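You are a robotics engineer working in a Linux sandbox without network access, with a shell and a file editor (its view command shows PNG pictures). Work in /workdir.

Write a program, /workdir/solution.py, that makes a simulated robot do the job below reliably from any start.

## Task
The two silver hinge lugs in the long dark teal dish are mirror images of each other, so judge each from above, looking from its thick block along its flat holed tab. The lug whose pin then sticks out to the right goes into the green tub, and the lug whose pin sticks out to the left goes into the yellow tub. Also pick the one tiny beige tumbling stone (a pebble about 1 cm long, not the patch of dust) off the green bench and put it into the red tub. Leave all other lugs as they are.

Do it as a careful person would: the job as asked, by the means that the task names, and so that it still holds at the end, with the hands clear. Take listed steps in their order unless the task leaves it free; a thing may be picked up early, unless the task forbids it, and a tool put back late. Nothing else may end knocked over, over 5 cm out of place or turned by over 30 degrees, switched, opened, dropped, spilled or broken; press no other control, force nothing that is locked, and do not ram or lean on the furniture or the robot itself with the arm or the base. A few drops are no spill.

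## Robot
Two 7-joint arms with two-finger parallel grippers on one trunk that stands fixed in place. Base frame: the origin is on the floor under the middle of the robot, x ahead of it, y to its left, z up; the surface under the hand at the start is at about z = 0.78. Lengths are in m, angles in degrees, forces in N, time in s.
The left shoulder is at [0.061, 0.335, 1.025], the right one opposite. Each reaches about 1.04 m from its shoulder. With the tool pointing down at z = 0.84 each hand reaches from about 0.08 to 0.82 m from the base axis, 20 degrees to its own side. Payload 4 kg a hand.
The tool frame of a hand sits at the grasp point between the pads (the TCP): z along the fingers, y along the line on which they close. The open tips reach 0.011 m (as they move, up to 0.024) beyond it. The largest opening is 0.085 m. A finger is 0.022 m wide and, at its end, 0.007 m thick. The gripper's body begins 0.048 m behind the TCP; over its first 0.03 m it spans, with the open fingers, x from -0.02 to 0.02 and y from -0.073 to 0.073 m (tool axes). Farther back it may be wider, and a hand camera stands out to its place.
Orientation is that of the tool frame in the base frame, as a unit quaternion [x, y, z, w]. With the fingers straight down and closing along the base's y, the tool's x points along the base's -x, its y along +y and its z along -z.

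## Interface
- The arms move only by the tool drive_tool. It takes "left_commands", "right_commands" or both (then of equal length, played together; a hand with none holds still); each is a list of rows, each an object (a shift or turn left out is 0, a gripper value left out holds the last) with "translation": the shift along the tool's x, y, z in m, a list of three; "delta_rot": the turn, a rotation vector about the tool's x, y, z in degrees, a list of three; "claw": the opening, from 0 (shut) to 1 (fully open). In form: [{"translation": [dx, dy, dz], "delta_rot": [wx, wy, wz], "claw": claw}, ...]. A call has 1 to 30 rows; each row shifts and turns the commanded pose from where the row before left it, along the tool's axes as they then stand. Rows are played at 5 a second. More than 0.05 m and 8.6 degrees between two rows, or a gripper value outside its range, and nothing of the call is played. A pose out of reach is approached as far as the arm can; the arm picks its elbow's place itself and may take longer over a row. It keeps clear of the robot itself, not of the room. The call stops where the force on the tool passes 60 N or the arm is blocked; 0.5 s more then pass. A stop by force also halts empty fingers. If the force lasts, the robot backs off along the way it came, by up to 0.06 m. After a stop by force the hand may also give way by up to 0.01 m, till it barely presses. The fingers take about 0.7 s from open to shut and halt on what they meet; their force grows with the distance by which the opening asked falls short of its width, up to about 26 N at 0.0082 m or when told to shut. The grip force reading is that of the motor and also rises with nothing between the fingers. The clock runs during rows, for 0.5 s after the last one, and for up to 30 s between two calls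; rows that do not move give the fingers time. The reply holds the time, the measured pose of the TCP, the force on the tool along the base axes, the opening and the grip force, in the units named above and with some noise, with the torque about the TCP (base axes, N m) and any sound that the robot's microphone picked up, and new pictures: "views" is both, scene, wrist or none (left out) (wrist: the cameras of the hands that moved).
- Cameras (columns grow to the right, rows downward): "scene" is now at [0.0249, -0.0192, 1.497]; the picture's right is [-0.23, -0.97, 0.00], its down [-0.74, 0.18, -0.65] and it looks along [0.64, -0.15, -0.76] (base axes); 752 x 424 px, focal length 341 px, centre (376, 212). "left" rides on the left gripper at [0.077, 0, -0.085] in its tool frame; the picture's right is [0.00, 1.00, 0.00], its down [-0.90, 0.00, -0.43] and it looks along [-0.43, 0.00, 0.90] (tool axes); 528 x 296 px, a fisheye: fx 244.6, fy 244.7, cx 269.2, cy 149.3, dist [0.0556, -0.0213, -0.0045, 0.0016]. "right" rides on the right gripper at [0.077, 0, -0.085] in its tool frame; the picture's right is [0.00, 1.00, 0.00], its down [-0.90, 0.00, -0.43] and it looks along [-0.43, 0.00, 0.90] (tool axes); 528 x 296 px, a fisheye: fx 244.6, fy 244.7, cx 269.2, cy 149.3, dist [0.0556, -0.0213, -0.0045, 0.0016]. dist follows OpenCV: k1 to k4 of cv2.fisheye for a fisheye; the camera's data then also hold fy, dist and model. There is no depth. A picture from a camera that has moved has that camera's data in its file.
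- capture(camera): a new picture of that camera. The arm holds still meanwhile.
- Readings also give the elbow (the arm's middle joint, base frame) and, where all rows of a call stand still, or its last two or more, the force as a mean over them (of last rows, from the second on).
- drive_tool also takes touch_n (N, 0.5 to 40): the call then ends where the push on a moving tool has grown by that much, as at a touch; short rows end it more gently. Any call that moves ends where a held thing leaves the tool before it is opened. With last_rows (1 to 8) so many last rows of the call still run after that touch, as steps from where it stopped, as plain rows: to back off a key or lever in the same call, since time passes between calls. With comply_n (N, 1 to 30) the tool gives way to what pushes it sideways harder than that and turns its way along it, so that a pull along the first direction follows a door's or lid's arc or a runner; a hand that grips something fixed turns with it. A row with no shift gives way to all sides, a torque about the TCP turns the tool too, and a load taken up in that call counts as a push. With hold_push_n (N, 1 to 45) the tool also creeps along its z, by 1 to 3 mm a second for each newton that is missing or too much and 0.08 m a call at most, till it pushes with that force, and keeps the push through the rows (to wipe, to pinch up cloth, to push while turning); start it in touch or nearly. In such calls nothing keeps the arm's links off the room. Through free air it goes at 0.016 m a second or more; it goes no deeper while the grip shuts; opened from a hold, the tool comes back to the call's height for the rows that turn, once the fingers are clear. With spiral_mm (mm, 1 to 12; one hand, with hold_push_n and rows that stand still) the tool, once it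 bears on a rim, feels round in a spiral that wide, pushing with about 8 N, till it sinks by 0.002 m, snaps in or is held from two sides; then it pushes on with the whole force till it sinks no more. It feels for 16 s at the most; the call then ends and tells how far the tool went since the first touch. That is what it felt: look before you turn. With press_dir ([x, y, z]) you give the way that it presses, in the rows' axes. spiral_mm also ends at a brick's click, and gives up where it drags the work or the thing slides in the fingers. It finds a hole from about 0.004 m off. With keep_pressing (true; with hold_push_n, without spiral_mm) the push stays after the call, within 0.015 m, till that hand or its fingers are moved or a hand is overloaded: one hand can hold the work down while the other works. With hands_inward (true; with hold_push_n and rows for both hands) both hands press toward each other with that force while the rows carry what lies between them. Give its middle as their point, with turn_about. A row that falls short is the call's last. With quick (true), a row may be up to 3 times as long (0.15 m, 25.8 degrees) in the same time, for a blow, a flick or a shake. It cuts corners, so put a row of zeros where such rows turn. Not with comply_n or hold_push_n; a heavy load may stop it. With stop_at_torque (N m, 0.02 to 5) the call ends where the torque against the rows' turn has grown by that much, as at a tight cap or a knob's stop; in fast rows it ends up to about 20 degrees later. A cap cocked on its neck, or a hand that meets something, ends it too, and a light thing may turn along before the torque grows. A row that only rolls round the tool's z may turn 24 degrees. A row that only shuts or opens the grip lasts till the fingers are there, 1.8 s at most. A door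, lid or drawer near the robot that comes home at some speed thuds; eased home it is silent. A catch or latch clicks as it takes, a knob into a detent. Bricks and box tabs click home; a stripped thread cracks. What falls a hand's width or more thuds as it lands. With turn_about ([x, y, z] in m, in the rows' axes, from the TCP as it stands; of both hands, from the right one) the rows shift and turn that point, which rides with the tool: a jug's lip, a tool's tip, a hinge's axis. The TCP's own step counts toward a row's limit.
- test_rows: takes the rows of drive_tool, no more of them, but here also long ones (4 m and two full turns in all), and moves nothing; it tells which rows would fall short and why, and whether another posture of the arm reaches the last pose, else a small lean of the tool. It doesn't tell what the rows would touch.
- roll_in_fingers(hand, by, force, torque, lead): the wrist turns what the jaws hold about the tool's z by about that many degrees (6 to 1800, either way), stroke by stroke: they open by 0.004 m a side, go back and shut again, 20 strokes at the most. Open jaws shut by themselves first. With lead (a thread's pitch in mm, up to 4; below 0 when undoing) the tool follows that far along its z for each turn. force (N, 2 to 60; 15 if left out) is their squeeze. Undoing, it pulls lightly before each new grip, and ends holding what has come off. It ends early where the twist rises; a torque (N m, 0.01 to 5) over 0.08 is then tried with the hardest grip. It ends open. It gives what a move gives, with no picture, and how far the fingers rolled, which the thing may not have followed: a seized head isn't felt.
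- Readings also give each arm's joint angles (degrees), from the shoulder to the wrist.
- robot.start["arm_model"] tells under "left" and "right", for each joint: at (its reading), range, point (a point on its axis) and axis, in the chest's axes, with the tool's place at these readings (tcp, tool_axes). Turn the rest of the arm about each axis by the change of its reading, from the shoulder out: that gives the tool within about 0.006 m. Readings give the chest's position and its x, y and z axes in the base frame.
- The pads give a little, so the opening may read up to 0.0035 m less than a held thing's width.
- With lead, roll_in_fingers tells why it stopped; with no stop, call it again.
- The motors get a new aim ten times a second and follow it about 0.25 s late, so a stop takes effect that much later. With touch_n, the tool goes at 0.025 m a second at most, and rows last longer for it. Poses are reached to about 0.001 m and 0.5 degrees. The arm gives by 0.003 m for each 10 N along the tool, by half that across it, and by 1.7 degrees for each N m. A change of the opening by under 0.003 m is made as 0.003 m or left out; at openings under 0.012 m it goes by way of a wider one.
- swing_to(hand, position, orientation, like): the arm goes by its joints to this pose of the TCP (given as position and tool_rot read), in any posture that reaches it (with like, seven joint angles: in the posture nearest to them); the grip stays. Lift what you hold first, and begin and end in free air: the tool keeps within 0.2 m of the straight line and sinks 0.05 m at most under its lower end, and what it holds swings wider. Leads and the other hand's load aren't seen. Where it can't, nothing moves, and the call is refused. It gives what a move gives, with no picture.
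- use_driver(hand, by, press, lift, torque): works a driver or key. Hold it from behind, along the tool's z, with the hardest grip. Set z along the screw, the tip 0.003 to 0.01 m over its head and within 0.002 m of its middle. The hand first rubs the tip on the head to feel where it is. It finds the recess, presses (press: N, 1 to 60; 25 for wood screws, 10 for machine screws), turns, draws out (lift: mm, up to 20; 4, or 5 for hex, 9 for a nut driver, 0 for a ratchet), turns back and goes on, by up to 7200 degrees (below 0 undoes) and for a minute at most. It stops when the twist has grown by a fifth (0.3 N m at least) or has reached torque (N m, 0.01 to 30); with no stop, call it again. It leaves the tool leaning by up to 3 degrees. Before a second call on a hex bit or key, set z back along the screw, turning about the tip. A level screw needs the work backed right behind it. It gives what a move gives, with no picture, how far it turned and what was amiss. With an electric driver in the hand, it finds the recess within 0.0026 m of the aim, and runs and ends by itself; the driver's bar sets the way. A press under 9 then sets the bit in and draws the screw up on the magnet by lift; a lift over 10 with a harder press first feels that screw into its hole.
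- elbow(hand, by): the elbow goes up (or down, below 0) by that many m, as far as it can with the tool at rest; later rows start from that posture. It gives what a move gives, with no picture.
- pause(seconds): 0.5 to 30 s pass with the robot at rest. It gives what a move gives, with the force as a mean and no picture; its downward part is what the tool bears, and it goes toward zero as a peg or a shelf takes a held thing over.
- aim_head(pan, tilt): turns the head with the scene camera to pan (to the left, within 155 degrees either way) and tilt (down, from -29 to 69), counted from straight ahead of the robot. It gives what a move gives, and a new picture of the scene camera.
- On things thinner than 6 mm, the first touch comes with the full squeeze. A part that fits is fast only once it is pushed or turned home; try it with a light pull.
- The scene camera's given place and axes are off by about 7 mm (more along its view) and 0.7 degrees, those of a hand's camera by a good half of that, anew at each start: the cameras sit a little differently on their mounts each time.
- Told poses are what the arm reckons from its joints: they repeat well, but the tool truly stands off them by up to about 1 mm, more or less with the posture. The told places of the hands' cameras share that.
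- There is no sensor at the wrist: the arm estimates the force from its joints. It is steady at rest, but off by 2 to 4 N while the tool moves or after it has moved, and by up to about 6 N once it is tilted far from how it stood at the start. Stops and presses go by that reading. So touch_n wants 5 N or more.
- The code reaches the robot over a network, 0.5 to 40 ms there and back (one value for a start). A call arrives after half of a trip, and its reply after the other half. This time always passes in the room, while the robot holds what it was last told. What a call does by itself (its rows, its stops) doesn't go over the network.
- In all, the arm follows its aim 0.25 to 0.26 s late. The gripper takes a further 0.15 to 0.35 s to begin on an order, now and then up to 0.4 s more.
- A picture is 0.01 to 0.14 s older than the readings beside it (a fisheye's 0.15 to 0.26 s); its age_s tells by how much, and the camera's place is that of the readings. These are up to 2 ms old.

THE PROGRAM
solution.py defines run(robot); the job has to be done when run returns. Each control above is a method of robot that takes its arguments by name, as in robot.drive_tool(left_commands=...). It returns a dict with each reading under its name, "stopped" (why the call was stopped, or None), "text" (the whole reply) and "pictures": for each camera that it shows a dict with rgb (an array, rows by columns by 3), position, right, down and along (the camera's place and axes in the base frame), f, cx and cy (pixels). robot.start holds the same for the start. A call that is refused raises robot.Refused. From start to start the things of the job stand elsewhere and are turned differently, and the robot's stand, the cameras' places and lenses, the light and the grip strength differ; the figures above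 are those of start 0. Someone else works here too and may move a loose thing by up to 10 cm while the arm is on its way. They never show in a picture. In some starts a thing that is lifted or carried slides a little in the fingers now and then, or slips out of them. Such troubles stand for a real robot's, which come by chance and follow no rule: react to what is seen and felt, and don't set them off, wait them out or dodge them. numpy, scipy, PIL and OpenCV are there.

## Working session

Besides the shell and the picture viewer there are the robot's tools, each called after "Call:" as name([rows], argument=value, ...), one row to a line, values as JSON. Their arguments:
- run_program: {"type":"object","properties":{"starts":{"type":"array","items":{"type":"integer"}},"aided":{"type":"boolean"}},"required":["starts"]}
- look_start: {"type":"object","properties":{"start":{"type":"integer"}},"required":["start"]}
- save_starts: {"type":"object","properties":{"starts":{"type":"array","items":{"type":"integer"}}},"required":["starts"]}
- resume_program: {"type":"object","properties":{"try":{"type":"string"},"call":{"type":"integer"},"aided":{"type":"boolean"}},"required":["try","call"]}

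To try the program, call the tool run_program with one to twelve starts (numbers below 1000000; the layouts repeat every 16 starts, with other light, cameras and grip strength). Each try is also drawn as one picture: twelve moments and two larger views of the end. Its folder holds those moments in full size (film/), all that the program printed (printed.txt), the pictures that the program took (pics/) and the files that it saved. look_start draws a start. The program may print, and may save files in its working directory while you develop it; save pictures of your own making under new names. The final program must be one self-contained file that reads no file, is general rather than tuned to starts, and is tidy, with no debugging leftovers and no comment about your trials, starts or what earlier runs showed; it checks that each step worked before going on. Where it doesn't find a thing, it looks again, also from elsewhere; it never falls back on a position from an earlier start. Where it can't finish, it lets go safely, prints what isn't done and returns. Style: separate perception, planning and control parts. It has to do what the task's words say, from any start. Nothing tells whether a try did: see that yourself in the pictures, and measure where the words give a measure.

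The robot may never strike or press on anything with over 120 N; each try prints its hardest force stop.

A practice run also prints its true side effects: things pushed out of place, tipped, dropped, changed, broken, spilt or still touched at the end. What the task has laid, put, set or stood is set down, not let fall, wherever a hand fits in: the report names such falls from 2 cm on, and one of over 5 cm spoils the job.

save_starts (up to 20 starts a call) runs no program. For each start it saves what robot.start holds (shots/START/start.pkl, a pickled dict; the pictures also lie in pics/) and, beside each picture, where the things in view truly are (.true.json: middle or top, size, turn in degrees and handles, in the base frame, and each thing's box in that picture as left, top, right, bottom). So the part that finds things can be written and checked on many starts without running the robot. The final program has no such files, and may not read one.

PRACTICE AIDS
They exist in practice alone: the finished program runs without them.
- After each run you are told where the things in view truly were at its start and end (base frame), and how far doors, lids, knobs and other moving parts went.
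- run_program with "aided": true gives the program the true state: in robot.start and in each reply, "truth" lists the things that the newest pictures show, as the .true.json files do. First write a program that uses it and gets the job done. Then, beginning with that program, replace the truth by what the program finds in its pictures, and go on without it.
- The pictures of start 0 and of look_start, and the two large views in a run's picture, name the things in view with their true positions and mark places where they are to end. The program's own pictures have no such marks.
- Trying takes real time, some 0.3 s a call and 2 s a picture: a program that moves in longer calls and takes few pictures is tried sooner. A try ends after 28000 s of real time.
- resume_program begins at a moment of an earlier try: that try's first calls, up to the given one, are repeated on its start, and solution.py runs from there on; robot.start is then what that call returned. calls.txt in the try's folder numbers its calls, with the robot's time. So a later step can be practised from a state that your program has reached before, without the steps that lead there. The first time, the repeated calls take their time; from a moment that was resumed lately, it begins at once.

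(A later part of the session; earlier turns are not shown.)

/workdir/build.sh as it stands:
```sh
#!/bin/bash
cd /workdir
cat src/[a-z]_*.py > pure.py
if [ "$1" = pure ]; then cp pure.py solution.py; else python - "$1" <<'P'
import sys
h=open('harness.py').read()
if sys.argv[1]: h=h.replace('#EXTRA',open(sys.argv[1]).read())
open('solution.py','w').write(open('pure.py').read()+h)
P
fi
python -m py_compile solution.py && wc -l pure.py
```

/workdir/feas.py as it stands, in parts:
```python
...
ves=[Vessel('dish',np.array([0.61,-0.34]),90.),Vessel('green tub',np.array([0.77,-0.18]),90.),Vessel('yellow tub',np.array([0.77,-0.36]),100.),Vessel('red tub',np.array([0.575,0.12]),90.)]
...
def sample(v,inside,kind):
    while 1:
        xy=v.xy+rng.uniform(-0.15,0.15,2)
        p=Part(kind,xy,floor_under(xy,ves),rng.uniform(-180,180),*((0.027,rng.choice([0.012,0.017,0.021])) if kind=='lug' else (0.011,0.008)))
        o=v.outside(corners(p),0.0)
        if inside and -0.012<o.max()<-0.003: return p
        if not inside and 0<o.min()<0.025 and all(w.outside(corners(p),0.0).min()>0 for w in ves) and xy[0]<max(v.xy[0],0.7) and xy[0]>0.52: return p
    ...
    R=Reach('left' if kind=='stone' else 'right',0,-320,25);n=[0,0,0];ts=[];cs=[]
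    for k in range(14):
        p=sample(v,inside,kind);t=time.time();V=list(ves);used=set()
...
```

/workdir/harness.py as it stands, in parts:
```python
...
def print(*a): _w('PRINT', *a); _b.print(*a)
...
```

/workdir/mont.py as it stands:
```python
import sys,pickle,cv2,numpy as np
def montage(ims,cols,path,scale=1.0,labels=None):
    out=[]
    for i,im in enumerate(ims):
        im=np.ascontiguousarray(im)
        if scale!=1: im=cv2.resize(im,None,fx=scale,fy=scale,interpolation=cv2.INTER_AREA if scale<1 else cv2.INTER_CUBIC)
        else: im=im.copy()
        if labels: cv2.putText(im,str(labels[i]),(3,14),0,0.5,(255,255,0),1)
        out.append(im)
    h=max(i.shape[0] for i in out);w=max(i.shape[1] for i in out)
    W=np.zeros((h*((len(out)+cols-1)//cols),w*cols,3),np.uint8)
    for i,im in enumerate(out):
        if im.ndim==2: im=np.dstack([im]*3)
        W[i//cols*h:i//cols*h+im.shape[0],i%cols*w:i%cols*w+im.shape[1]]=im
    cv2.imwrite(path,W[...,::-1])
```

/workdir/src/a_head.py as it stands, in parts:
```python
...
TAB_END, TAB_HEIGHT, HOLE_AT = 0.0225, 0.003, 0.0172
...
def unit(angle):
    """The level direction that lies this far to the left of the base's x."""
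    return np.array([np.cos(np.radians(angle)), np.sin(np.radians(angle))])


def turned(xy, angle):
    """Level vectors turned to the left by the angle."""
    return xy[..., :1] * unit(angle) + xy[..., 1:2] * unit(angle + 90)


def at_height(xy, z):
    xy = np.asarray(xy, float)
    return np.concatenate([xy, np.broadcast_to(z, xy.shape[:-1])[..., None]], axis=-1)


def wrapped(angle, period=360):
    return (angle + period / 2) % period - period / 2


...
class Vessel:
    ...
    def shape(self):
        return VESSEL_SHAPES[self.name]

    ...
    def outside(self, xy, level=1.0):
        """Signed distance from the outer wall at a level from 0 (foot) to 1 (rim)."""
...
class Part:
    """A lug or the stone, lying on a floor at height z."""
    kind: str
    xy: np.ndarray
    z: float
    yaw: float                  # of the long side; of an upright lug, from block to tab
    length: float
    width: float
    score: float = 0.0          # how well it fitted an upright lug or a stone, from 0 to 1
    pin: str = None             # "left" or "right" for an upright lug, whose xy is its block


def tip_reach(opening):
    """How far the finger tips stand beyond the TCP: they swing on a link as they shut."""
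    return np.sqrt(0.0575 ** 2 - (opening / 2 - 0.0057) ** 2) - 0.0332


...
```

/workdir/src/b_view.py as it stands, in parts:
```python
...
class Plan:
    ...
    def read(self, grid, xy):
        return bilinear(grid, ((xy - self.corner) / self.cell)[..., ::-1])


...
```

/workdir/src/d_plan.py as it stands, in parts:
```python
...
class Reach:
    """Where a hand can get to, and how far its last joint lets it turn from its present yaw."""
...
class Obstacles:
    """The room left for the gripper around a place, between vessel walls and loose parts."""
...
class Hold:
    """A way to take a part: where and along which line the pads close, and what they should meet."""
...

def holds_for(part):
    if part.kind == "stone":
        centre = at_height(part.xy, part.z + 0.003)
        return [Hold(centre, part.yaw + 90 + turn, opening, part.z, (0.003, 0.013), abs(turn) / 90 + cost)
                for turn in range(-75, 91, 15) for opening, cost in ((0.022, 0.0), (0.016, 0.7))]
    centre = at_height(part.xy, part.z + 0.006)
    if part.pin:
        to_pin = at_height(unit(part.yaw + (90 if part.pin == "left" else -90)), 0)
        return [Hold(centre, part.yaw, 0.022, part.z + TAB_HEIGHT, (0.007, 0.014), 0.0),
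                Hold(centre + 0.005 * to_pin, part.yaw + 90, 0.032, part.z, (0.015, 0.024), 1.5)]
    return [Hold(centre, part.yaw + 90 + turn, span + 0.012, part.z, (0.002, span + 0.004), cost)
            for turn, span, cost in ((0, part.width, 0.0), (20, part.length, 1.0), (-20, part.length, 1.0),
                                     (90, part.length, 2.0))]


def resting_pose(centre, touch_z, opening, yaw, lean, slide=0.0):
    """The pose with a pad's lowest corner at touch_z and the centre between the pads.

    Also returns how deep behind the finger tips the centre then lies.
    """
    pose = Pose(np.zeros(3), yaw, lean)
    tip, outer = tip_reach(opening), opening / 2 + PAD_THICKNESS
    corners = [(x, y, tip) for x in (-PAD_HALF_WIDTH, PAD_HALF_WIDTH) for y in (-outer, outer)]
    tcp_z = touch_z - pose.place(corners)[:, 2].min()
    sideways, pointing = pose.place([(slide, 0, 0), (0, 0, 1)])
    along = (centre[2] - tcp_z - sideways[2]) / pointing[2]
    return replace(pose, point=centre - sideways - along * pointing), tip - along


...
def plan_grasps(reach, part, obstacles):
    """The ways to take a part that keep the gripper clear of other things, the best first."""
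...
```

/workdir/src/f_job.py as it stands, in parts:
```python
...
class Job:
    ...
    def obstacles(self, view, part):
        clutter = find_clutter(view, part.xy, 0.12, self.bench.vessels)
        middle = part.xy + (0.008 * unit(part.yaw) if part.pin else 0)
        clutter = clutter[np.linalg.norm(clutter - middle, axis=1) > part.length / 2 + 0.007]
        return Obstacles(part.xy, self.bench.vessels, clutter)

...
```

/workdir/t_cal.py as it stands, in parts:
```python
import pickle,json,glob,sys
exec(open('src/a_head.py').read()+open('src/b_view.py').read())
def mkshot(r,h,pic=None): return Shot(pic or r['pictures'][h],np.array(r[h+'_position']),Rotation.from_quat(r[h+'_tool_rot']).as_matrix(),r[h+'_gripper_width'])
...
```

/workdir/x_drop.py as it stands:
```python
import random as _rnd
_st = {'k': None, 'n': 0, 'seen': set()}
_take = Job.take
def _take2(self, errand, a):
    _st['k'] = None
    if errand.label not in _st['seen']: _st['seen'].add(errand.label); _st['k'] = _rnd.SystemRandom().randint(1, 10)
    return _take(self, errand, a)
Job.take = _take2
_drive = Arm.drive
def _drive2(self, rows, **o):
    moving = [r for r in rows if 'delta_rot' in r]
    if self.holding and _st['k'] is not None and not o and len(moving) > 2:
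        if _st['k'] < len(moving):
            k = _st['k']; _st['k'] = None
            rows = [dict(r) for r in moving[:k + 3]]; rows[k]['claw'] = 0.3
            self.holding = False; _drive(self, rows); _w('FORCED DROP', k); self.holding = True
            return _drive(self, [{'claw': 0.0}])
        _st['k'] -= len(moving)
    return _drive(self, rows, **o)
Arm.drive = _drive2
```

```bash
cd /workdir; cat > ed.py <<'E'
def sub(f,a,b):
    s=open(f).read(); assert s.count(a)==1,(f,a,s.count(a)); open(f,'w').write(s.replace(a,b))
def between(f,a,b,new):
    s=open(f).read(); i=s.index(a); j=s.index(b,i) if b else len(s); open(f,'w').write(s[:i]+new+s[j:])
E
python - <<'E'
from ed import *
between('src/d_plan.py','def holds_for','def resting_pose','''def holds_for(part):
    """Across its short side, or else at a slant; an upright lug is best held by the faces of its block."""
    turns = sorted(range(-75, 91, 15), key=abs)
    if part.kind == "stone":
        centre = at_height(part.xy, part.z + 0.003)
        return [Hold(centre, part.yaw + 90 + turn, opening, part.z, (0.003, 0.013), abs(turn) / 90 + cost)
                for opening, cost in ((0.022, 0.0), (0.016, 0.7)) for turn in turns]
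    holds = []
    if part.pin:
        holds.append(Hold(at_height(part.xy, part.z + 0.006), part.yaw, 0.022, part.z + TAB_HEIGHT,
                          (0.007, 0.014), 0.0))
    for turn in turns:
        span = min(np.abs(unit(turn)) @ (part.width, part.length), part.length + 0.002)
        holds.append(Hold(at_height(part.middle, part.z + 0.006), part.yaw + 90 + turn, span + 0.012, part.z,
                          (0.002, span + 0.004), 2 + abs(turn) / 30))
    return holds


''')
sub('src/a_head.py','''whose xy is its block
''','''whose xy is its block

    @property
    def middle(self):
        to_pin = {"left": 1, "right": -1, None: 0}[self.pin]
        return self.xy + turned(np.array([0.007 * abs(to_pin), 0.004 * to_pin]), self.yaw)
''')
sub('src/f_job.py','''        middle = part.xy + (0.008 * unit(part.yaw) if part.pin else 0)
        clutter = clutter[np.linalg.norm(clutter - middle, axis=1)''','''        clutter = clutter[np.linalg.norm(clutter - part.middle, axis=1)''')
E
sed -i 's/,(ves\[0\],0,.lug.),.*\]:/]:/; s/range(14)/range(30)/' feas.py; python feas.py
```

```text
dish 1 lug direct/shift/fail [22, 0, 8] time 0.9 [ 2.9  3.   3.3  4.   4.4  5.3  5.3  5.6  5.8  5.9  6.3  6.6  6.8  6.8
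  7.2  7.2  7.3  7.9  8.7  9.7 10.4 10.7]
green tub 1 lug direct/shift/fail [9, 0, 21] time 0.8 [ 4.2  6.2  6.5  7.3  7.3  7.6 10.1 10.3 15.2]
red tub 1 stone direct/shift/fail [21, 0, 9] time 1.4 [ 3.8  4.   4.4  4.4  4.7  5.   5.7  6.3  6.4  6.4  7.1  9.4  9.7 10.1
 10.2 10.5 10.5 10.5 11.4 12.1 12.5]
```

```bash
cd /workdir; cat > feas2.py <<'E'
exec(open('feas.py').read().split('for v,inside,kind in')[0])
import devlib
for v,kind in [(ves[0],'lug'),(ves[1],'lug')]:
    R=Reach('right',0,-320,25)
    for k in range(16):
        p=sample(v,1,kind);O=Obstacles(p.xy,ves,none)
        devlib.LEAST_CLEARANCE=0.002;g=plan_grasps(R,p,O)
        if g: continue
        devlib.LEAST_CLEARANCE=0.001;g1=plan_grasps(R,p,O)
        devlib.LEAST_CLEARANCE=0.002;devlib.WRIST_REACH=2;g2=plan_grasps(R,p,O);devlib.WRIST_REACH=0.7
        print(v.name,(turned(p.xy-v.xy,-v.yaw)*1e3).round(),round(wrapped(p.yaw-v.yaw,180)),p.width,'centre to wall %.0f'%(-(v.outside(p.xy,0.0)+v.shape.wall)*1e3),len(g1),len(g2))
E
python feas2.py
```

```text
dish [-82.  -8.] 10 0.012 centre to wall 16 0 0
dish [-85.   8.] 38 0.017 centre to wall 16 0 0
dish [-83.  11.] 2 0.021 centre to wall 14 0 0
dish [-90.   0.] 65 0.017 centre to wall 16 0 0
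dish [-91.   6.] 7 0.021 centre to wall 14 0 0
green tub [-42.  23.] 49 0.017 centre to wall 17 0 0
green tub [-39.  18.] -23 0.021 centre to wall 20 0 0
green tub [-43. -10.] -31 0.017 centre to wall 16 0 2
green tub [44. -4.] -85 0.021 centre to wall 15 0 0
green tub [-47.   7.] -37 0.021 centre to wall 12 0 0
green tub [-29.  25.] 8 0.021 centre to wall 15 6 6
green tub [33. 28.] -26 0.012 centre to wall 12 0 0
```

```bash
cd /workdir; python - <<'E'
from ed import *
between('src/d_plan.py','    for turn in turns:\n        span','def resting_pose','''    for (spare, cost), turn in product(((0.012, 2.0), (0.006, 5.0)), turns):
        span = min(np.abs(unit(turn)) @ (part.width, part.length), part.length + 0.002)
        holds.append(Hold(at_height(part.middle, part.z + 0.006), part.yaw + 90 + turn, span + spare, part.z,
                          (0.002, span + 0.004), cost + abs(turn) / 30))
    return holds


''')
E
python feas.py | cut -c1-70 | grep direct; ./build.sh x_drop.py
```

```text
dish 1 lug direct/shift/fail [24, 0, 6] time 1.2 [ 2.9  3.   3.3  4.  
green tub 1 lug direct/shift/fail [11, 0, 19] time 1.5 [ 4.2  6.2  6.5
red tub 1 stone direct/shift/fail [21, 0, 9] time 1.4 [ 3.8  4.   4.4 
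1299 pure.py
```

Call:
run_program(starts=[32,35,36,39,41,42,46,47], aided=true)

```text
start 32: the program ran to its end; ended at 258 s after 299 calls; force stops 0; side effects: stone was dropped, not set down; mirrored hinge lug was let fall 5 cm into its place; tumbling stone was let fall 8 cm into its place; picture: runs/015_start32/film.png
truly, at the start (base frame, m): hinge lug middle [0.605, -0.32, 0.792], turned -90.0 degrees; good tub middle [0.77, -0.18, 0.807], turned -90.0 degrees; mirrored hinge lug middle [0.615, -0.38, 0.792], turned -90.0 degrees; mirror tub middle [0.766, -0.371, 0.807], turned -25.0 degrees; scrap tub middle [0.575, 0.12, 0.807], turned -90.0 degrees; hinge lug middle [0.675, 0.048, 0.798], turned -35.0 degrees; hinge lug middle [0.679, 0.03, 0.793], turned -19.0 degrees; hinge lug middle [0.689, 0.018, 0.8], turned 131.0 degrees; hinge lug middle [0.69, -0.013, 0.808], turned 80.0 degrees; hinge lug middle [0.676, 0.06, 0.788], turned -56.0 degrees; hinge lug middle [0.707, 0.032, 0.808], turned 140.0 degrees; hinge lug middle [0.713, 0.059, 0.793], turned 137.0 degrees; hinge lug middle [0.689, 0.083, 0.794], turned -132.0 degrees; hinge lug middle [0.701, 0.06, 0.796], turned 23.0 degrees; hinge lug middle [0.688, -0.039, 0.808], turned 158.0 degrees; hinge lug middle [0.686, 0.018, 0.79], turned -140.0 degrees
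truly, at the end (base frame, m): good tub middle [0.77, -0.18, 0.807], turned -90.0 degrees; mirror tub middle [0.767, -0.371, 0.807], turned -25.0 degrees; tumbling stone middle [0.575, 0.12, 0.787], turned -94.0 degrees; scrap tub middle [0.575, 0.12, 0.807], turned -90.0 degrees; hinge lug middle [0.574, 0.418, 0.788], turned -108.0 degrees; hinge lug middle [0.591, 0.371, 0.794], turned 119.0 degrees; hinge lug middle [0.603, 0.341, 0.799], turned -160.0 degrees; hinge lug middle [0.58, 0.338, 0.788], turned 67.0 degrees; hinge lug middle [0.584, 0.347, 0.792], turned -84.0 degrees; hinge lug middle [0.599, 0.427, 0.79], turned 64.0 degrees; hinge lug middle [0.599, 0.398, 0.79], turned 70.0 degrees; hinge lug middle [0.617, 0.357, 0.807], turned 88.0 degrees; hinge lug middle [0.588, 0.333, 0.794], turned 135.0 degrees; dark teal weighing dish middle [0.61, -0.34, 0.802], turned -90.0 degrees; hinge lug middle [0.606, 0.363, 0.788], turned 98.0 degrees; hinge lug middle [0.637, 0.408, 0.797], turned -36.0 degrees
truly, parts that move: count key slides from 0 (shut) to 5 (open) mm: -0 at the start, -0 to -0 on the way, -0 at the end; reset key slides from 0 (shut) to 5 (open) mm: -0 at the start, -0 to -0 on the way, -0 at the end
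the lug with its pin to the right: it slipped out of the fingers
the lug with its pin to the left: it slipped out of the fingers
the lug with its pin to the left: it was not found
the lug with its pin to the left: it was not found
the lug with its pin to the left: it was not found
the lug with its pin to the left: it was not found
the lug with its pin to the left: it was not found
the lug with its pin to the left: it was not found
the lug with its pin to the left: the right hand has no clear way to the part
the stone: it slipped out of the fingers
Done: the lug with its pin to the right into the green tub
NOT DONE: the lug with its pin to the left into the yellow tub
Done: the stone into the red tub

start 35: the program ran to its end; ended at 466 s after 458 calls; force stops 0; side effects: lug mirror was dropped, not set down; mirrored hinge lug was let fall 7 cm into its place; picture: runs/015_start35/film.png
truly, at the start (base frame, m): hinge lug middle [0.605, -0.22, 0.792], turned -90.0 degrees; good tub middle [0.77, -0.08, 0.807], turned -90.0 degrees; mirrored hinge lug middle [0.615, -0.28, 0.792], turned -90.0 degrees; mirror tub middle [0.766, -0.304, 0.807], turned -127.0 degrees; scrap tub middle [0.575, 0.22, 0.807], turned -90.0 degrees; dark teal weighing dish middle [0.61, -0.24, 0.802], turned -90.0 degrees; hinge lug middle [0.675, 0.148, 0.798], turned -35.0 degrees; hinge lug middle [0.679, 0.13, 0.793], turned -19.0 degrees; hinge lug middle [0.69, 0.087, 0.808], turned 80.0 degrees; hinge lug middle [0.689, 0.118, 0.8], turned 131.0 degrees; hinge lug middle [0.676, 0.16, 0.788], turned -56.0 degrees; hinge lug middle [0.688, 0.061, 0.808], turned 158.0 degrees; hinge lug middle [0.686, 0.118, 0.79], turned -140.0 degrees; hinge lug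 middle [0.68, 0.076, 0.781], turned 114.0 degrees; hinge lug middle [0.707, 0.132, 0.808], turned 140.0 degrees; hinge lug middle [0.689, 0.183, 0.794], turned -132.0 degrees
truly, at the end (base frame, m): hinge lug middle [0.709, -0.134, 0.843], turned -89.0 degrees; good tub middle [0.77, -0.08, 0.807], turned -90.0 degrees; mirror tub middle [0.766, -0.304, 0.807], turned -127.0 degrees; tumbling stone middle [0.571, 0.218, 0.787], turned -38.0 degrees; scrap tub middle [0.575, 0.22, 0.807], turned -90.0 degrees; hinge lug middle [0.603, 0.441, 0.799], turned -160.0 degrees; hinge lug middle [0.58, 0.438, 0.788], turned 67.0 degrees; hinge lug middle [0.584, 0.447, 0.792], turned -84.0 degrees; hinge lug middle [0.588, 0.433, 0.794], turned 135.0 degrees; hinge lug middle [0.591, 0.471, 0.794], turned 119.0 degrees; hinge lug middle [0.617, 0.457, 0.807], turned 88.0 degrees; hinge lug middle [0.574, 0.518, 0.788], turned -108.0 degrees; hinge lug middle [0.606, 0.463, 0.788], turned 98.0 degrees; hinge lug middle [0.615, 0.428, 0.79], turned -74.0 degrees; hinge lug middle [0.627, 0.448, 0.793], turned 38.0 degrees; hinge lug middle [0.599, 0.498, 0.79], turned 70.0 degrees
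truly, parts that move: count key slides from 0 (shut) to 5 (open) mm: -0 at the start, -0 to -0 on the way, -0 at the end; reset key slides from 0 (shut) to 5 (open) mm: -0 at the start, -0 to -0 on the way, -0 at the end
the lug with its pin to the right: it slipped out of the fingers
the lug with its pin to the right: the left hand has no clear way to the part
the lug with its pin to the right: the left hand has no clear way to the part
the lug with its pin to the right: it did not stay in one place
the lug with its pin to the right: the hand felt no floor where it should be
the lug with its pin to the right: the hand felt no floor where it should be
the lug with its pin to the right: the hand felt no floor where it should be
the lug with its pin to the right: the hand felt no floor where it should be
the lug with its pin to the left: it slipped out of the fingers
the lug with its pin to the left: it was not found
the lug with its pin to the left: it was not found
the lug with its pin to the left: it was not found
the lug with its pin to the left: it was not found
the lug with its pin to the left: it was not found
the lug with its pin to the left: it was not found
the lug with its pin to the left: it was not found
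the stone: it slipped out of the fingers
NOT DONE: the lug with its pin to the right into the green tub
NOT DONE: the lug with its pin to the left into the yellow tub
Done: the stone into the red tub

start 36: the program ran to its end; ended at 242 s after 201 calls; force stops 0; side effects: none; picture: runs/015_start36/film.png
truly, at the start (base frame, m): hinge lug middle [0.555, -0.27, 0.792], turned -90.0 degrees; good tub middle [0.72, -0.13, 0.807], turned -90.0 degrees; mirrored hinge lug middle [0.565, -0.33, 0.792], turned -90.0 degrees; mirror tub middle [0.701, -0.301, 0.807], turned -3.0 degrees; scrap tub middle [0.525, 0.17, 0.807], turned -90.0 degrees; dark teal weighing dish middle [0.56, -0.29, 0.802], turned -90.0 degrees; hinge lug middle [0.64, 0.037, 0.808], turned 80.0 degrees; hinge lug middle [0.625, 0.098, 0.798], turned -35.0 degrees; hinge lug middle [0.629, 0.08, 0.793], turned -19.0 degrees; hinge lug middle [0.639, 0.068, 0.8], turned 131.0 degrees; hinge lug middle [0.638, 0.011, 0.808], turned 158.0 degrees; hinge lug middle [0.657, 0.082, 0.808], turned 140.0 degrees; hinge lug middle [0.626, 0.11, 0.788], turned -56.0 degrees; hinge lug middle [0.662, 0.045, 0.803], turned 97.0 degrees; hinge lug middle [0.644, 0.014, 0.802], turned 34.0 degrees; hinge lug middle [0.63, 0.026, 0.781], turned 114.0 degrees
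truly, at the end (base frame, m): hinge lug middle [0.718, -0.141, 0.792], turned -88.0 degrees; good tub middle [0.72, -0.13, 0.807], turned -90.0 degrees; mirrored hinge lug middle [0.728, -0.299, 0.786], turned 105.0 degrees; mirror tub middle [0.727, -0.302, 0.807], turned -3.0 degrees; tumbling stone middle [0.522, 0.169, 0.787], turned -32.0 degrees; scrap tub middle [0.525, 0.17, 0.807], turned -90.0 degrees; hinge lug middle [0.553, 0.391, 0.799], turned -160.0 degrees; hinge lug middle [0.53, 0.388, 0.788], turned 67.0 degrees; hinge lug middle [0.541, 0.421, 0.794], turned 119.0 degrees; hinge lug middle [0.534, 0.397, 0.792], turned -84.0 degrees; hinge lug middle [0.524, 0.468, 0.788], turned -108.0 degrees; hinge lug middle [0.567, 0.407, 0.807], turned 88.0 degrees; hinge lug middle [0.538, 0.383, 0.794], turned 135.0 degrees; hinge lug middle [0.549, 0.448, 0.79], turned 70.0 degrees; hinge lug middle [0.556, 0.413, 0.788], turned 98.0 degrees; hinge lug middle [0.549, 0.477, 0.79], turned 64.0 degrees
truly, parts that move: count key slides from 0 (shut) to 5 (open) mm: -0 at the start, -0 to -0 on the way, -0 at the end; reset key slides from 0 (shut) to 5 (open) mm: -0 at the start, -0 to -0 on the way, -0 at the end
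the lug with its pin to the right: it slipped out of the fingers
the lug with its pin to the left: it slipped out of the fingers
the lug with its pin to the left: it lay too close to the yellow tub, which was drawn aside
the lug with its pin to the left: it lay too close to the dish, which was drawn aside
the stone: it slipped out of the fingers
Done: the lug with its pin to the right into the green tub
Done: the lug with its pin to the left into the yellow tub
Done: the stone into the red tub

start 39: the program ran to its end; ended at 220 s after 176 calls; force stops 0; side effects: none; picture: runs/015_start39/film.png
truly, at the start (base frame, m): hinge lug middle [0.605, -0.22, 0.792], turned -90.0 degrees; good tub middle [0.77, -0.08, 0.807], turned -90.0 degrees; mirrored hinge lug middle [0.615, -0.28, 0.792], turned -90.0 degrees; mirror tub middle [0.749, -0.292, 0.807], turned 104.0 degrees; scrap tub middle [0.575, 0.22, 0.807], turned -90.0 degrees; hinge lug middle [0.69, 0.087, 0.808], turned 80.0 degrees; hinge lug middle [0.679, 0.13, 0.793], turned -19.0 degrees; hinge lug middle [0.675, 0.148, 0.798], turned -35.0 degrees; hinge lug middle [0.689, 0.118, 0.8], turned 131.0 degrees; hinge lug middle [0.688, 0.061, 0.808], turned 158.0 degrees; hinge lug middle [0.68, 0.076, 0.781], turned 114.0 degrees; hinge lug middle [0.694, 0.064, 0.802], turned 34.0 degrees; hinge lug middle [0.686, 0.118, 0.79], turned -140.0 degrees; hinge lug middle [0.712, 0.095, 0.803], turned 97.0 degrees; hinge lug middle [0.707, 0.132, 0.808], turned 140.0 degrees; hinge lug middle [0.712, 0.063, 0.814], turned 107.0 degrees
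truly, at the end (base frame, m): hinge lug middle [0.786, -0.084, 0.792], turned 163.0 degrees; good tub middle [0.77, -0.08, 0.807], turned -90.0 degrees; mirror tub middle [0.749, -0.384, 0.807], turned 102.0 degrees; tumbling stone middle [0.572, 0.22, 0.787], turned -175.0 degrees; scrap tub middle [0.575, 0.22, 0.807], turned -90.0 degrees; hinge lug middle [0.603, 0.441, 0.799], turned -160.0 degrees; hinge lug middle [0.58, 0.438, 0.788], turned 67.0 degrees; hinge lug middle [0.584, 0.447, 0.792], turned -84.0 degrees; hinge lug middle [0.588, 0.433, 0.794], turned 135.0 degrees; hinge lug middle [0.591, 0.471, 0.794], turned 119.0 degrees; hinge lug middle [0.617, 0.457, 0.807], turned 88.0 degrees; hinge lug middle [0.574, 0.518, 0.788], turned -108.0 degrees; hinge lug middle [0.606, 0.463, 0.788], turned 98.0 degrees; hinge lug middle [0.615, 0.428, 0.79], turned -74.0 degrees; hinge lug middle [0.627, 0.448, 0.793], turned 38.0 degrees; hinge lug middle [0.599, 0.498, 0.79], turned 70.0 degrees
truly, parts that move: count key slides from 0 (shut) to 5 (open) mm: -0 at the start, -0 to -0 on the way, -0 at the end; reset key slides from 0 (shut) to 5 (open) mm: -0 at the start, -0 to -0 on the way, -0 at the end
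the lug with its pin to the right: it slipped out of the fingers
the lug with its pin to the right: it lay too close to the dish, which was drawn aside
the lug with its pin to the left: it slipped out of the fingers
the stone: it slipped out of the fingers
Done: the lug with its pin to the right into the green tub
Done: the lug with its pin to the left into the yellow tub
Done: the stone into the red tub

start 41: the program ran to its end; ended at 196 s after 168 calls; force stops 0; side effects: lug tip was dropped, not set down; hinge lug was let fall 5 cm into its place; picture: runs/015_start41/film.png
truly, at the start (base frame, m): hinge lug middle [0.555, -0.22, 0.792], turned -90.0 degrees; good tub middle [0.72, -0.08, 0.807], turned -90.0 degrees; mirrored hinge lug middle [0.565, -0.28, 0.792], turned -90.0 degrees; mirror tub middle [0.72, -0.26, 0.807], turned -90.0 degrees; scrap tub middle [0.525, 0.22, 0.807], turned -90.0 degrees; dark teal weighing dish middle [0.56, -0.24, 0.802], turned -90.0 degrees; hinge lug middle [0.625, 0.148, 0.798], turned -35.0 degrees; hinge lug middle [0.629, 0.13, 0.793], turned -19.0 degrees; hinge lug middle [0.64, 0.087, 0.808], turned 80.0 degrees; hinge lug middle [0.639, 0.118, 0.8], turned 131.0 degrees; hinge lug middle [0.626, 0.16, 0.788], turned -56.0 degrees; hinge lug middle [0.657, 0.132, 0.808], turned 140.0 degrees; hinge lug middle [0.639, 0.183, 0.794], turned -132.0 degrees; hinge lug middle [0.638, 0.061, 0.808], turned 158.0 degrees; hinge lug middle [0.651, 0.16, 0.796], turned 23.0 degrees; hinge lug middle [0.663, 0.159, 0.793], turned 137.0 degrees
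truly, at the end (base frame, m): hinge lug middle [0.555, -0.146, 0.794], turned -150.0 degrees; good tub middle [0.72, -0.08, 0.807], turned -90.0 degrees; mirrored hinge lug middle [0.717, -0.268, 0.792], turned -106.0 degrees; mirror tub middle [0.72, -0.26, 0.807], turned -90.0 degrees; tumbling stone middle [0.522, 0.219, 0.787], turned -22.0 degrees; scrap tub middle [0.525, 0.22, 0.807], turned -90.0 degrees; hinge lug middle [0.553, 0.441, 0.799], turned -160.0 degrees; hinge lug middle [0.53, 0.438, 0.788], turned 67.0 degrees; hinge lug middle [0.534, 0.447, 0.792], turned -84.0 degrees; hinge lug middle [0.538, 0.433, 0.794], turned 135.0 degrees; hinge lug middle [0.567, 0.457, 0.807], turned 88.0 degrees; hinge lug middle [0.541, 0.471, 0.794], turned 119.0 degrees; hinge lug middle [0.577, 0.448, 0.793], turned 38.0 degrees; hinge lug middle [0.556, 0.463, 0.788], turned 98.0 degrees; hinge lug middle [0.565, 0.428, 0.79], turned -74.0 degrees; hinge lug middle [0.524, 0.518, 0.788], turned -108.0 degrees
the lug with its pin to the right: it slipped out of the fingers
the lug with its pin to the right: the right hand has no clear way to the part
the lug with its pin to the right: the right hand has no clear way to the part
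the lug with its pin to the right: the right hand has no clear way to the part
the lug with its pin to the right: the right hand has no clear way to the part
the lug with its pin to the right: the right hand has no clear way to the part
the lug with its pin to the right: the right hand has no clear way to the part
the lug with its pin to the right: the right hand has no clear way to the part
the lug with its pin to the left: it slipped out of the fingers
the stone: it slipped out of the fingers
NOT DONE: the lug with its pin to the right into the green tub
Done: the lug with its pin to the left into the yellow tub
Done: the stone into the red tub

start 42: the program ran to its end; ended at 290 s after 230 calls; force stops 1, the hardest at 60 N; side effects: none; picture: runs/015_start42/film.png
truly, at the start (base frame, m): hinge lug middle [0.605, -0.27, 0.792], turned -90.0 degrees; good tub middle [0.77, -0.13, 0.807], turned -90.0 degrees; mirrored hinge lug middle [0.615, -0.33, 0.792], turned -90.0 degrees; mirror tub middle [0.768, -0.367, 0.807], turned 113.0 degrees; scrap tub middle [0.575, 0.17, 0.807], turned -90.0 degrees; dark teal weighing dish middle [0.61, -0.29, 0.802], turned -90.0 degrees
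truly, at the end (base frame, m): hinge lug middle [0.769, -0.139, 0.792], turned -88.0 degrees; good tub middle [0.77, -0.13, 0.807], turned -90.0 degrees; mirrored hinge lug middle [0.771, -0.369, 0.792], turned -165.0 degrees; mirror tub middle [0.768, -0.367, 0.807], turned 113.0 degrees; tumbling stone middle [0.574, 0.172, 0.787], turned -173.0 degrees; scrap tub middle [0.575, 0.17, 0.807], turned -90.0 degrees; hinge lug middle [0.603, 0.391, 0.799], turned -160.0 degrees; hinge lug middle [0.58, 0.388, 0.788], turned 67.0 degrees; hinge lug middle [0.574, 0.468, 0.788], turned -108.0 degrees; hinge lug middle [0.584, 0.397, 0.792], turned -84.0 degrees; hinge lug middle [0.591, 0.421, 0.794], turned 119.0 degrees; hinge lug middle [0.588, 0.383, 0.794], turned 135.0 degrees; hinge lug middle [0.617, 0.407, 0.807], turned 88.0 degrees; hinge lug middle [0.599, 0.448, 0.79], turned 70.0 degrees; hinge lug middle [0.606, 0.413, 0.788], turned 98.0 degrees; hinge lug middle [0.599, 0.477, 0.79], turned 64.0 degrees
truly, parts that move: count key slides from 0 (shut) to 5 (open) mm: -0 at the start, -0 to -0 on the way, -0 at the end; reset key slides from 0 (shut) to 5 (open) mm: -0 at the start, -0 to -0 on the way, -0 at the end
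the lug with its pin to the right: it slipped out of the fingers
the lug with its pin to the left: it slipped out of the fingers
the lug with its pin to the left: the fingers shut to 0 mm, which is no good grip
the lug with its pin to the left: the fingers shut to 0 mm, which is no good grip
the lug with its pin to the left: the fingers shut to 0 mm, which is no good grip
the lug with its pin to the left: it slipped out of the fingers
the stone: it slipped out of the fingers
Done: the lug with its pin to the right into the green tub
Done: the lug with its pin to the left into the yellow tub
Done: the stone into the red tub

start 46: the program ran to its end; ended at 196 s after 178 calls; force stops 0; side effects: stone was dropped, not set down; tumbling stone was let fall 7 cm into its place; picture: runs/015_start46/film.png
truly, at the start (base frame, m): hinge lug middle [0.605, -0.27, 0.792], turned -90.0 degrees; good tub middle [0.77, -0.13, 0.807], turned -90.0 degrees; mirrored hinge lug middle [0.615, -0.33, 0.792], turned -90.0 degrees; mirror tub middle [0.77, -0.31, 0.807], turned -90.0 degrees; scrap tub middle [0.575, 0.17, 0.807], turned -90.0 degrees; dark teal weighing dish middle [0.61, -0.29, 0.802], turned -90.0 degrees; hinge lug middle [0.675, 0.098, 0.798], turned -35.0 degrees; hinge lug middle [0.679, 0.08, 0.793], turned -19.0 degrees; hinge lug middle [0.689, 0.133, 0.794], turned -132.0 degrees; hinge lug middle [0.689, 0.068, 0.8], turned 131.0 degrees; hinge lug middle [0.69, 0.037, 0.808], turned 80.0 degrees; hinge lug middle [0.603, 0.391, 0.799], turned -160.0 degrees; hinge lug middle [0.701, 0.11, 0.796], turned 23.0 degrees; hinge lug middle [0.707, 0.082, 0.808], turned 140.0 degrees; hinge lug middle [0.713, 0.109, 0.793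], turned 137.0 degrees; hinge lug middle [0.686, 0.068, 0.79], turned -140.0 degrees
truly, at the end (base frame, m): good tub middle [0.77, -0.13, 0.807], turned -90.0 degrees; mirror tub middle [0.77, -0.31, 0.807], turned -90.0 degrees; tumbling stone middle [0.728, 0.322, 0.783], turned 150.0 degrees; scrap tub middle [0.575, 0.17, 0.807], turned -90.0 degrees; hinge lug middle [0.603, 0.391, 0.799], turned -160.0 degrees; hinge lug middle [0.58, 0.388, 0.788], turned 67.0 degrees; hinge lug middle [0.584, 0.397, 0.792], turned -84.0 degrees; hinge lug middle [0.574, 0.468, 0.788], turned -108.0 degrees; hinge lug middle [0.591, 0.421, 0.794], turned 119.0 degrees; hinge lug middle [0.588, 0.383, 0.794], turned 135.0 degrees; hinge lug middle [0.617, 0.407, 0.807], turned 88.0 degrees; hinge lug middle [0.599, 0.448, 0.79], turned 70.0 degrees; hinge lug middle [0.606, 0.413, 0.788], turned 98.0 degrees; hinge lug middle [0.599, 0.477, 0.79], turned 64.0 degrees; hinge lug middle [0.615, 0.378, 0.79], turned -74.0 degrees; hinge lug middle [0.627, 0.398, 0.793], turned 38.0 degrees
truly, parts that move: count key slides from 0 (shut) to 5 (open) mm: -0 at the start, -0 to -0 on the way, -0 at the end
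the lug with its pin to the right: it slipped out of the fingers
the lug with its pin to the left: it slipped out of the fingers
the stone: it slipped out of the fingers
the stone: the left hand has no clear way to the part
the stone: the left hand has no clear way to the part
the stone: the left hand has no clear way to the part
the stone: the left hand has no clear way to the part
the stone: the left hand has no clear way to the part
the stone: the left hand has no clear way to the part
the stone: the left hand has no clear way to the part
Done: the lug with its pin to the right into the green tub
Done: the lug with its pin to the left into the yellow tub
NOT DONE: the stone into the red tub

start 47: the program ran to its end; ended at 194 s after 157 calls; force stops 0; side effects: none; picture: runs/015_start47/film.png
truly, at the start (base frame, m): hinge lug middle [0.605, -0.27, 0.792], turned -90.0 degrees; good tub middle [0.77, -0.13, 0.807], turned -90.0 degrees; mirrored hinge lug middle [0.615, -0.33, 0.792], turned -90.0 degrees; mirror tub middle [0.782, -0.413, 0.807], turned 140.0 degrees; scrap tub middle [0.575, 0.17, 0.807], turned -90.0 degrees; dark teal weighing dish middle [0.61, -0.29, 0.802], turned -90.0 degrees; hinge lug middle [0.675, 0.098, 0.798], turned -35.0 degrees; hinge lug middle [0.679, 0.08, 0.793], turned -19.0 degrees; hinge lug middle [0.676, 0.11, 0.788], turned -56.0 degrees; hinge lug middle [0.69, 0.037, 0.808], turned 80.0 degrees; hinge lug middle [0.689, 0.068, 0.8], turned 131.0 degrees; hinge lug middle [0.689, 0.133, 0.794], turned -132.0 degrees; hinge lug middle [0.701, 0.11, 0.796], turned 23.0 degrees; hinge lug middle [0.707, 0.082, 0.808], turned 140.0 degrees; hinge lug middle [0.686, 0.068, 0.79],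 turned -140.0 degrees; hinge lug middle [0.713, 0.109, 0.793], turned 137.0 degrees
truly, at the end (base frame, m): good tub middle [0.77, -0.13, 0.807], turned -90.0 degrees; mirrored hinge lug middle [0.806, -0.415, 0.792], turned -39.0 degrees; mirror tub middle [0.782, -0.413, 0.807], turned 140.0 degrees; tumbling stone middle [0.571, 0.169, 0.787], turned 19.0 degrees; scrap tub middle [0.575, 0.17, 0.807], turned -90.0 degrees; hinge lug middle [0.603, 0.391, 0.799], turned -160.0 degrees; hinge lug middle [0.58, 0.388, 0.788], turned 67.0 degrees; hinge lug middle [0.574, 0.468, 0.788], turned -108.0 degrees; hinge lug middle [0.584, 0.397, 0.792], turned -84.0 degrees; hinge lug middle [0.591, 0.421, 0.794], turned 119.0 degrees; hinge lug middle [0.588, 0.383, 0.794], turned 135.0 degrees; hinge lug middle [0.617, 0.407, 0.807], turned 88.0 degrees; hinge lug middle [0.599, 0.448, 0.79], turned 70.0 degrees; hinge lug middle [0.606, 0.413, 0.788], turned 98.0 degrees; hinge lug middle [0.599, 0.477, 0.79], turned 64.0 degrees; hinge lug middle [0.615, 0.378, 0.79], turned -74.0 degrees
truly, parts that move: count key slides from 0 (shut) to 5 (open) mm: -0 at the start, -0 to -0 on the way, -0 at the end; reset key slides from 0 (shut) to 5 (open) mm: -0 at the start, -0 to -0 on the way, -0 at the end
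the lug with its pin to the right: it slipped out of the fingers
the lug with its pin to the left: it slipped out of the fingers
the stone: it slipped out of the fingers
Done: the lug with its pin to the right into the green tub
Done: the lug with its pin to the left into the yellow tub
Done: the stone into the red tub
```

```bash
cd /workdir; f=runs/015_start42/out.txt; n=$(grep -n 'FORCED DROP' $f | sed -n 2p | cut -d: -f1); sed -n "$n,\$p" $f | cut -c1-170 | grep -v 'drive.*None.*j7 [-0-9.]*  $' | head -62
```

```text
FORCED DROP 2
PRINT the lug with its pin to the left: it slipped out of the fingers
VIEW 12 [ 0.609 -0.319] yaw -0 lean 0 dis (0.610 -0.290) 90 f0.90 d4 | gre (0.773 -0.126) 90 f0.88 d14 | yel (0.766 -0.362) 114 f0.57 d26
   found lug (0.6250 -0.3504 0.784) yaw 150 31x22 s0.95 left
VIEW 13 [ 0.625 -0.35 ] yaw -0 lean 0 dis (0.609 -0.290) 90 f0.90 d5
   found lug (0.6244 -0.3511 0.784) yaw 148 31x22 s0.96 left | lug (0.7200 -0.3593 0.784) yaw 161 17x9 s0.59 None
   plan_grasps 135 best [ 0.6089 -0.3477  0.8097] yaw -2 [-0. -8.] open 0.045 cost 6.17 clear 0.013
  drive r 14 9 t 102.5 [0.609, -0.3474, 0.8154] w 0.0447 F [-0.3, -0.2, -0.1] j7 139.3  
  drive r 13 5 t 105.5 [0.6092, -0.3483, 0.8083] w 0.0447 F [-0.1, -1.1, 1.2] j7 139.1 stopped in row 12 (right hand): the force on the tool changed by as much as 
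   felt -0.0014
PRINT the lug with its pin to the left: the fingers shut to 0 mm, which is no good grip
VIEW 14 [ 0.624 -0.351] yaw 0 lean 0 dis (0.611 -0.290) 90 f0.92 d4 | yel (0.767 -0.363) 111 f0.57 d25
   found lug (0.6314 -0.3435 0.784) yaw 146 30x22 s0.94 left | lug (0.6407 -0.5008 0.780) yaw 67 23x16 s0.46 None
VIEW 15 [ 0.631 -0.344] yaw 0 lean 0 dis (0.610 -0.290) 90 f0.90 d4 | gre (0.770 -0.122) 86 f0.85 d32
   found lug (0.6302 -0.3435 0.784) yaw 147 30x23 s0.94 left
   plan_grasps 80 best [ 0.6148 -0.3398  0.8097] yaw -3 [-0. -8.] open 0.044 cost 6.73 clear 0.010
  drive r 14 9 t 123.3 [0.6148, -0.3395, 0.8154] w 0.0441 F [0.7, 0.5, -0.2] j7 138.5  
  drive r 13 5 t 126.2 [0.6153, -0.3403, 0.8085] w 0.0441 F [0.7, -0.2, 0.2] j7 137.9 stopped in row 12 (right hand): the force on the tool changed by as much as 
   felt -0.0012
PRINT the lug with its pin to the left: the fingers shut to 0 mm, which is no good grip
VIEW 16 [ 0.63  -0.343] yaw -0 lean 0 dis (0.612 -0.290) 90 f0.92 d4 | gre (0.773 -0.125) 91 f0.89 d15 | yel (0.766 -0.363) 113 f0.65 d19
   found lug (0.6337 -0.3381 0.784) yaw 162 30x23 s0.94 left | lug (0.6441 -0.4966 0.780) yaw 100 17x15 s0.44 None
VIEW 17 [ 0.634 -0.338] yaw -0 lean 0 dis (0.612 -0.290) 90 f0.89 d4 | gre (0.768 -0.124) 86 f0.84 d31
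   found lug (0.6328 -0.3384 0.784) yaw 162 31x23 s0.94 left
   plan_grasps 92 best [ 0.6152 -0.3395  0.8074] yaw -3 [ 7. -0.] open 0.042 cost 6.34 clear 0.007
  drive r 15 9 t 145.3 [0.6154, -0.3394, 0.8134] w 0.0417 F [0.0, 0.3, -0.8] j7 137.9  
  drive r 13 5 t 148.2 [0.6152, -0.3399, 0.8065] w 0.0417 F [-1.8, 0.3, 0.2] j7 137.1 stopped in row 11 (right hand): the force on the tool changed by as much as 
   felt -0.0009
PRINT the lug with its pin to the left: the fingers shut to 0 mm, which is no good grip
VIEW 18 [ 0.633 -0.338] yaw 0 lean 0 dis (0.614 -0.289) 91 f0.93 d4 | gre (0.773 -0.125) 91 f0.89 d14 | yel (0.766 -0.363) 112 f0.69 d17
   found lug (0.6355 -0.3254 0.784) yaw 174 31x22 s0.86 left
VIEW 19 [ 0.636 -0.325] yaw 0 lean 0 dis (0.612 -0.289) 90 f0.90 d4 | gre (0.769 -0.124) 90 f0.82 d30
   found lug (0.6341 -0.3254 0.784) yaw 177 31x22 s0.91 left
   plan_grasps 88 best [ 0.6216 -0.3287  0.8083] yaw -3 [-7.  0.] open 0.034 cost 5.82 clear 0.007
  drive r 15 9 t 165.9 [0.6207, -0.329, 0.8137] w 0.0339 F [0.8, 0.2, -1.5] j7 148.3  
  drive r 13 5 t 168.7 [0.6217, -0.3292, 0.8071] w 0.0339 F [0.5, -0.4, -0.8] j7 148.1 stopped in row 11 (right hand): the force on the tool changed by as much as 
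   felt -0.0012
   plan_set_downs 98 best [ 0.7607 -0.3651  0.8098] yaw 27 [ 6. -0.]
  test right hand would fall short: row 2, 3 (row 2: joint 7 at its end (1 is at the shoulder); short by 0.031 m and 7.0 degrees; another posture of the arm 
VIEW 20 [ 0.763 -0.365] yaw 11 lean 6 gre (0.772 -0.135) 86 f0.89 d24 | yel (0.762 -0.367) 111 f0.88 d6
   plan_set_downs 98 best [ 0.7601 -0.3667  0.8095] yaw 11 [ 6. -0.]
  drive r 13 9 t 180.6 [0.7597, -0.3671, 0.8216] w 0.0108 F [-0.2, 0.3, 0.2] j7 173.0  
  drive r 20 5 t 184.6 [0.7604, -0.3667, 0.8105] w 0.0 F [0.2, -0.1, -1.3] j7 172.4 stopped in row 18 (right hand): the force on the tool passed its limit at 6 
PRINT the lug with its pin to the left: it slipped out of the fingers
VIEW 21 [ 0.76  -0.367] yaw -0 lean 9 gre (0.771 -0.126) 89 f0.85 d13 | yel (0.764 -0.366) 112 f0.85 d5
   found lug (0.7860 -0.3660 0.784) yaw -164 32x19 s0.92 left
VIEW 22 [ 0.786 -0.366] yaw -0 lean 12 gre (0.772 -0.134) 88 f0.65 d33 | yel (0.763 -0.365) 113 f0.92 d5
   found lug (0.7852 -0.3665 0.784) yaw -165 18x11 s0.95 left | lug (0.7886 -0.3711 0.784) yaw 96 21x12 s0.54 None
   plan_grasps 132 best [ 0.7696 -0.3721  0.8089] yaw 0 [7. 0.] open 0.028 cost 5.75 clear 0.008
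  drive r 15 9 t 198.1 [0.7705, -0.373, 0.8141] w 0.0279 F [-0.2, -0.8, 0.3] j7 162.5  
  drive r 13 5 t 201.3 [0.7703, -0.3714, 0.8076] w 0.0279 F [1.0, 0.0, 1.2] j7 162.2 stopped in row 13 (right hand): the force on the tool changed by as much as 
   felt -0.0013
   plan_set_downs 98 best [ 0.7611 -0.3654  0.8096] yaw 15 [ 6. -0.]
VIEW 23 [ 0.763 -0.365] yaw 15 lean 6 gre (0.771 -0.134) 86 f0.90 d25 | yel (0.762 -0.368) 112 f0.79 d10
   plan_set_downs 98 best [ 0.7611 -0.3654  0.8096] yaw 15 [ 6. -0.]
  drive r 13 9 t 212.2 [0.7612, -0.365, 0.8219] w 0.0108 F [0.5, 0.9, -0.9] j7 172.5  
  drive r 20 5 t 216.1 [0.7619, -0.3656, 0.8098] w 0.0108 F [0.9, 0.4, 0.7] j7 171.6 stopped in row 17 (right hand): the force on the tool changed by as much as 
   felt 0.0002
VIEW 24 [ 0.763 -0.365] yaw -1 lean 9 gre (0.772 -0.133) 88 f0.79 d25 | yel (0.763 -0.366) 113 f0.87 d5
   found lug (0.7777 -0.3608 0.784) yaw -164 33x21 s0.92 left
VIEW 25 [0.571 0.169] yaw 0 lean 0 red (0.573 0.170) 90 f0.83 d4
VIEW 26 [0.573 0.17 ] yaw 0 lean 0 red (0.573 0.170) 90 f0.83 d4
```

```bash
cd /workdir; f=runs/015_start35/out.txt; n=$(grep -n 'FORCED DROP' $f | sed -n 1p | cut -d: -f1); sed -n "$n,\$p" $f | cut -c1-150 | grep -v '  drive' | sed 's/ gre (.*//; s/ dis (.*//; s/ red (.*//' | head -50
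```

```text
FORCED DROP 6
PRINT the lug with its pin to the right: it slipped out of the fingers
VIEW 4 [ 0.736 -0.105] yaw -0 lean 12
   found 
VIEW 5 [0.662 0.002] yaw -10 lean 9
   found lug (0.6753 0.0841 0.780) yaw 70 21x11 s0.59 None
VIEW 6 [0.675 0.084] yaw -0 lean 3
   found lug (0.6752 0.0846 0.780) yaw 99 17x12 s0.57 None
   plan_grasps 0
   plan_shifts []
PRINT the lug with its pin to the right: the left hand has no clear way to the part
VIEW 7 [0.675 0.085] yaw 0 lean 6
   found lug (0.6724 0.0876 0.780) yaw 74 12x7 s0.47 None | lug (0.7696 0.2296 0.780) yaw 46 14x9 s0.50 None | lug (0.8714 0.0636 0.780) yaw 159 18x10
VIEW 8 [0.672 0.088] yaw 0 lean 3
   found lug (0.6753 0.0842 0.780) yaw 99 18x12 s0.61 None
   plan_grasps 0
   plan_shifts []
PRINT the lug with its pin to the right: the left hand has no clear way to the part
VIEW 9 [0.675 0.084] yaw -0 lean 6
   found lug (0.6721 0.0884 0.780) yaw 59 12x7 s0.46 None | lug (0.8702 0.0629 0.780) yaw 166 16x10 s0.58 None
VIEW 10 [0.672 0.088] yaw -0 lean 3
   found lug (0.6764 0.0783 0.780) yaw 98 30x12 s0.56 None
VIEW 11 [0.55  0.051] yaw 0 lean 0
   found lug (0.4903 0.0502 0.780) yaw 147 22x8 s0.54 None | lug (0.6814 0.0665 0.780) yaw -172 20x10 s0.48 None | lug (0.7372 0.2723 0.780) yaw -145 
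VIEW 12 [0.49 0.05] yaw 0 lean 0
   found lug (0.4696 0.0472 0.780) yaw 173 17x16 s0.58 None
   plan_grasps 351 best [0.4756 0.0427 0.8034] yaw -37 [0. 0.] open 0.031 cost 5.32 clear 0.009
VIEW 13 [0.47  0.047] yaw -37 lean 0
   found lug (0.3863 0.0683 0.780) yaw 52 25x8 s0.49 None | lug (0.4619 0.0607 0.780) yaw 165 19x15 s0.58 None
   plan_grasps 345 best [0.4619 0.0607 0.8033] yaw -75 [0. 0.] open 0.033 cost 4.46 clear 0.015
VIEW 14 [0.462 0.061] yaw -76 lean 0
   found lug (0.4691 0.0788 0.780) yaw 157 31x14 s0.56 None
   plan_grasps 283 best [0.4691 0.0788 0.8019] yaw -68 [0. 0.] open 0.044 cost 3.80 clear 0.015
VIEW 15 [0.469 0.079] yaw -68 lean 0
   found lug (0.4682 0.0867 0.780) yaw 155 31x15 s0.54 None
   plan_grasps 207 best [0.4718 0.0851 0.8038] yaw -25 [0. 0.] open 0.027 cost 3.10 clear 0.011
VIEW 16 [0.468 0.087] yaw -25 lean 0
   found lug (0.3805 0.0839 0.780) yaw 59 29x8 s0.47 None
   plan_grasps 245 best [0.3805 0.0839 0.8041] yaw -121 [ 0. -0.] open 0.020 cost 2.87 clear 0.020
PRINT the lug with its pin to the right: it did not stay in one place
VIEW 17 [0.381 0.084] yaw 0 lean 0 
   found lug (0.2787 -0.0098 0.780) yaw 100 15x10 s0.48 None | lug (0.4208 0.0673 0.780) yaw 147 23x7 s0.49 None
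VIEW 18 [0.421 0.067] yaw -15 lean 0
   found lug (0.4295 0.0660 0.780) yaw 146 35x18 s0.57 None
   plan_grasps 164 best [0.4295 0.066  0.8035] yaw -34 [0. 0.] open 0.030 cost 2.21 clear 0.050
VIEW 19 [0.43  0.066] yaw -34 lean 0
   found lug (0.4357 0.0733 0.780) yaw 147 37x18 s0.56 None
   plan_grasps 149 best [0.4357 0.0733 0.8035] yaw -33 [0. 0.] open 0.030 cost 2.14 clear 0.013
VIEW 20 [0.436 0.073] yaw -32 lean 0
   found lug (0.4380 0.0768 0.780) yaw 146 40x18 s0.55 None
```

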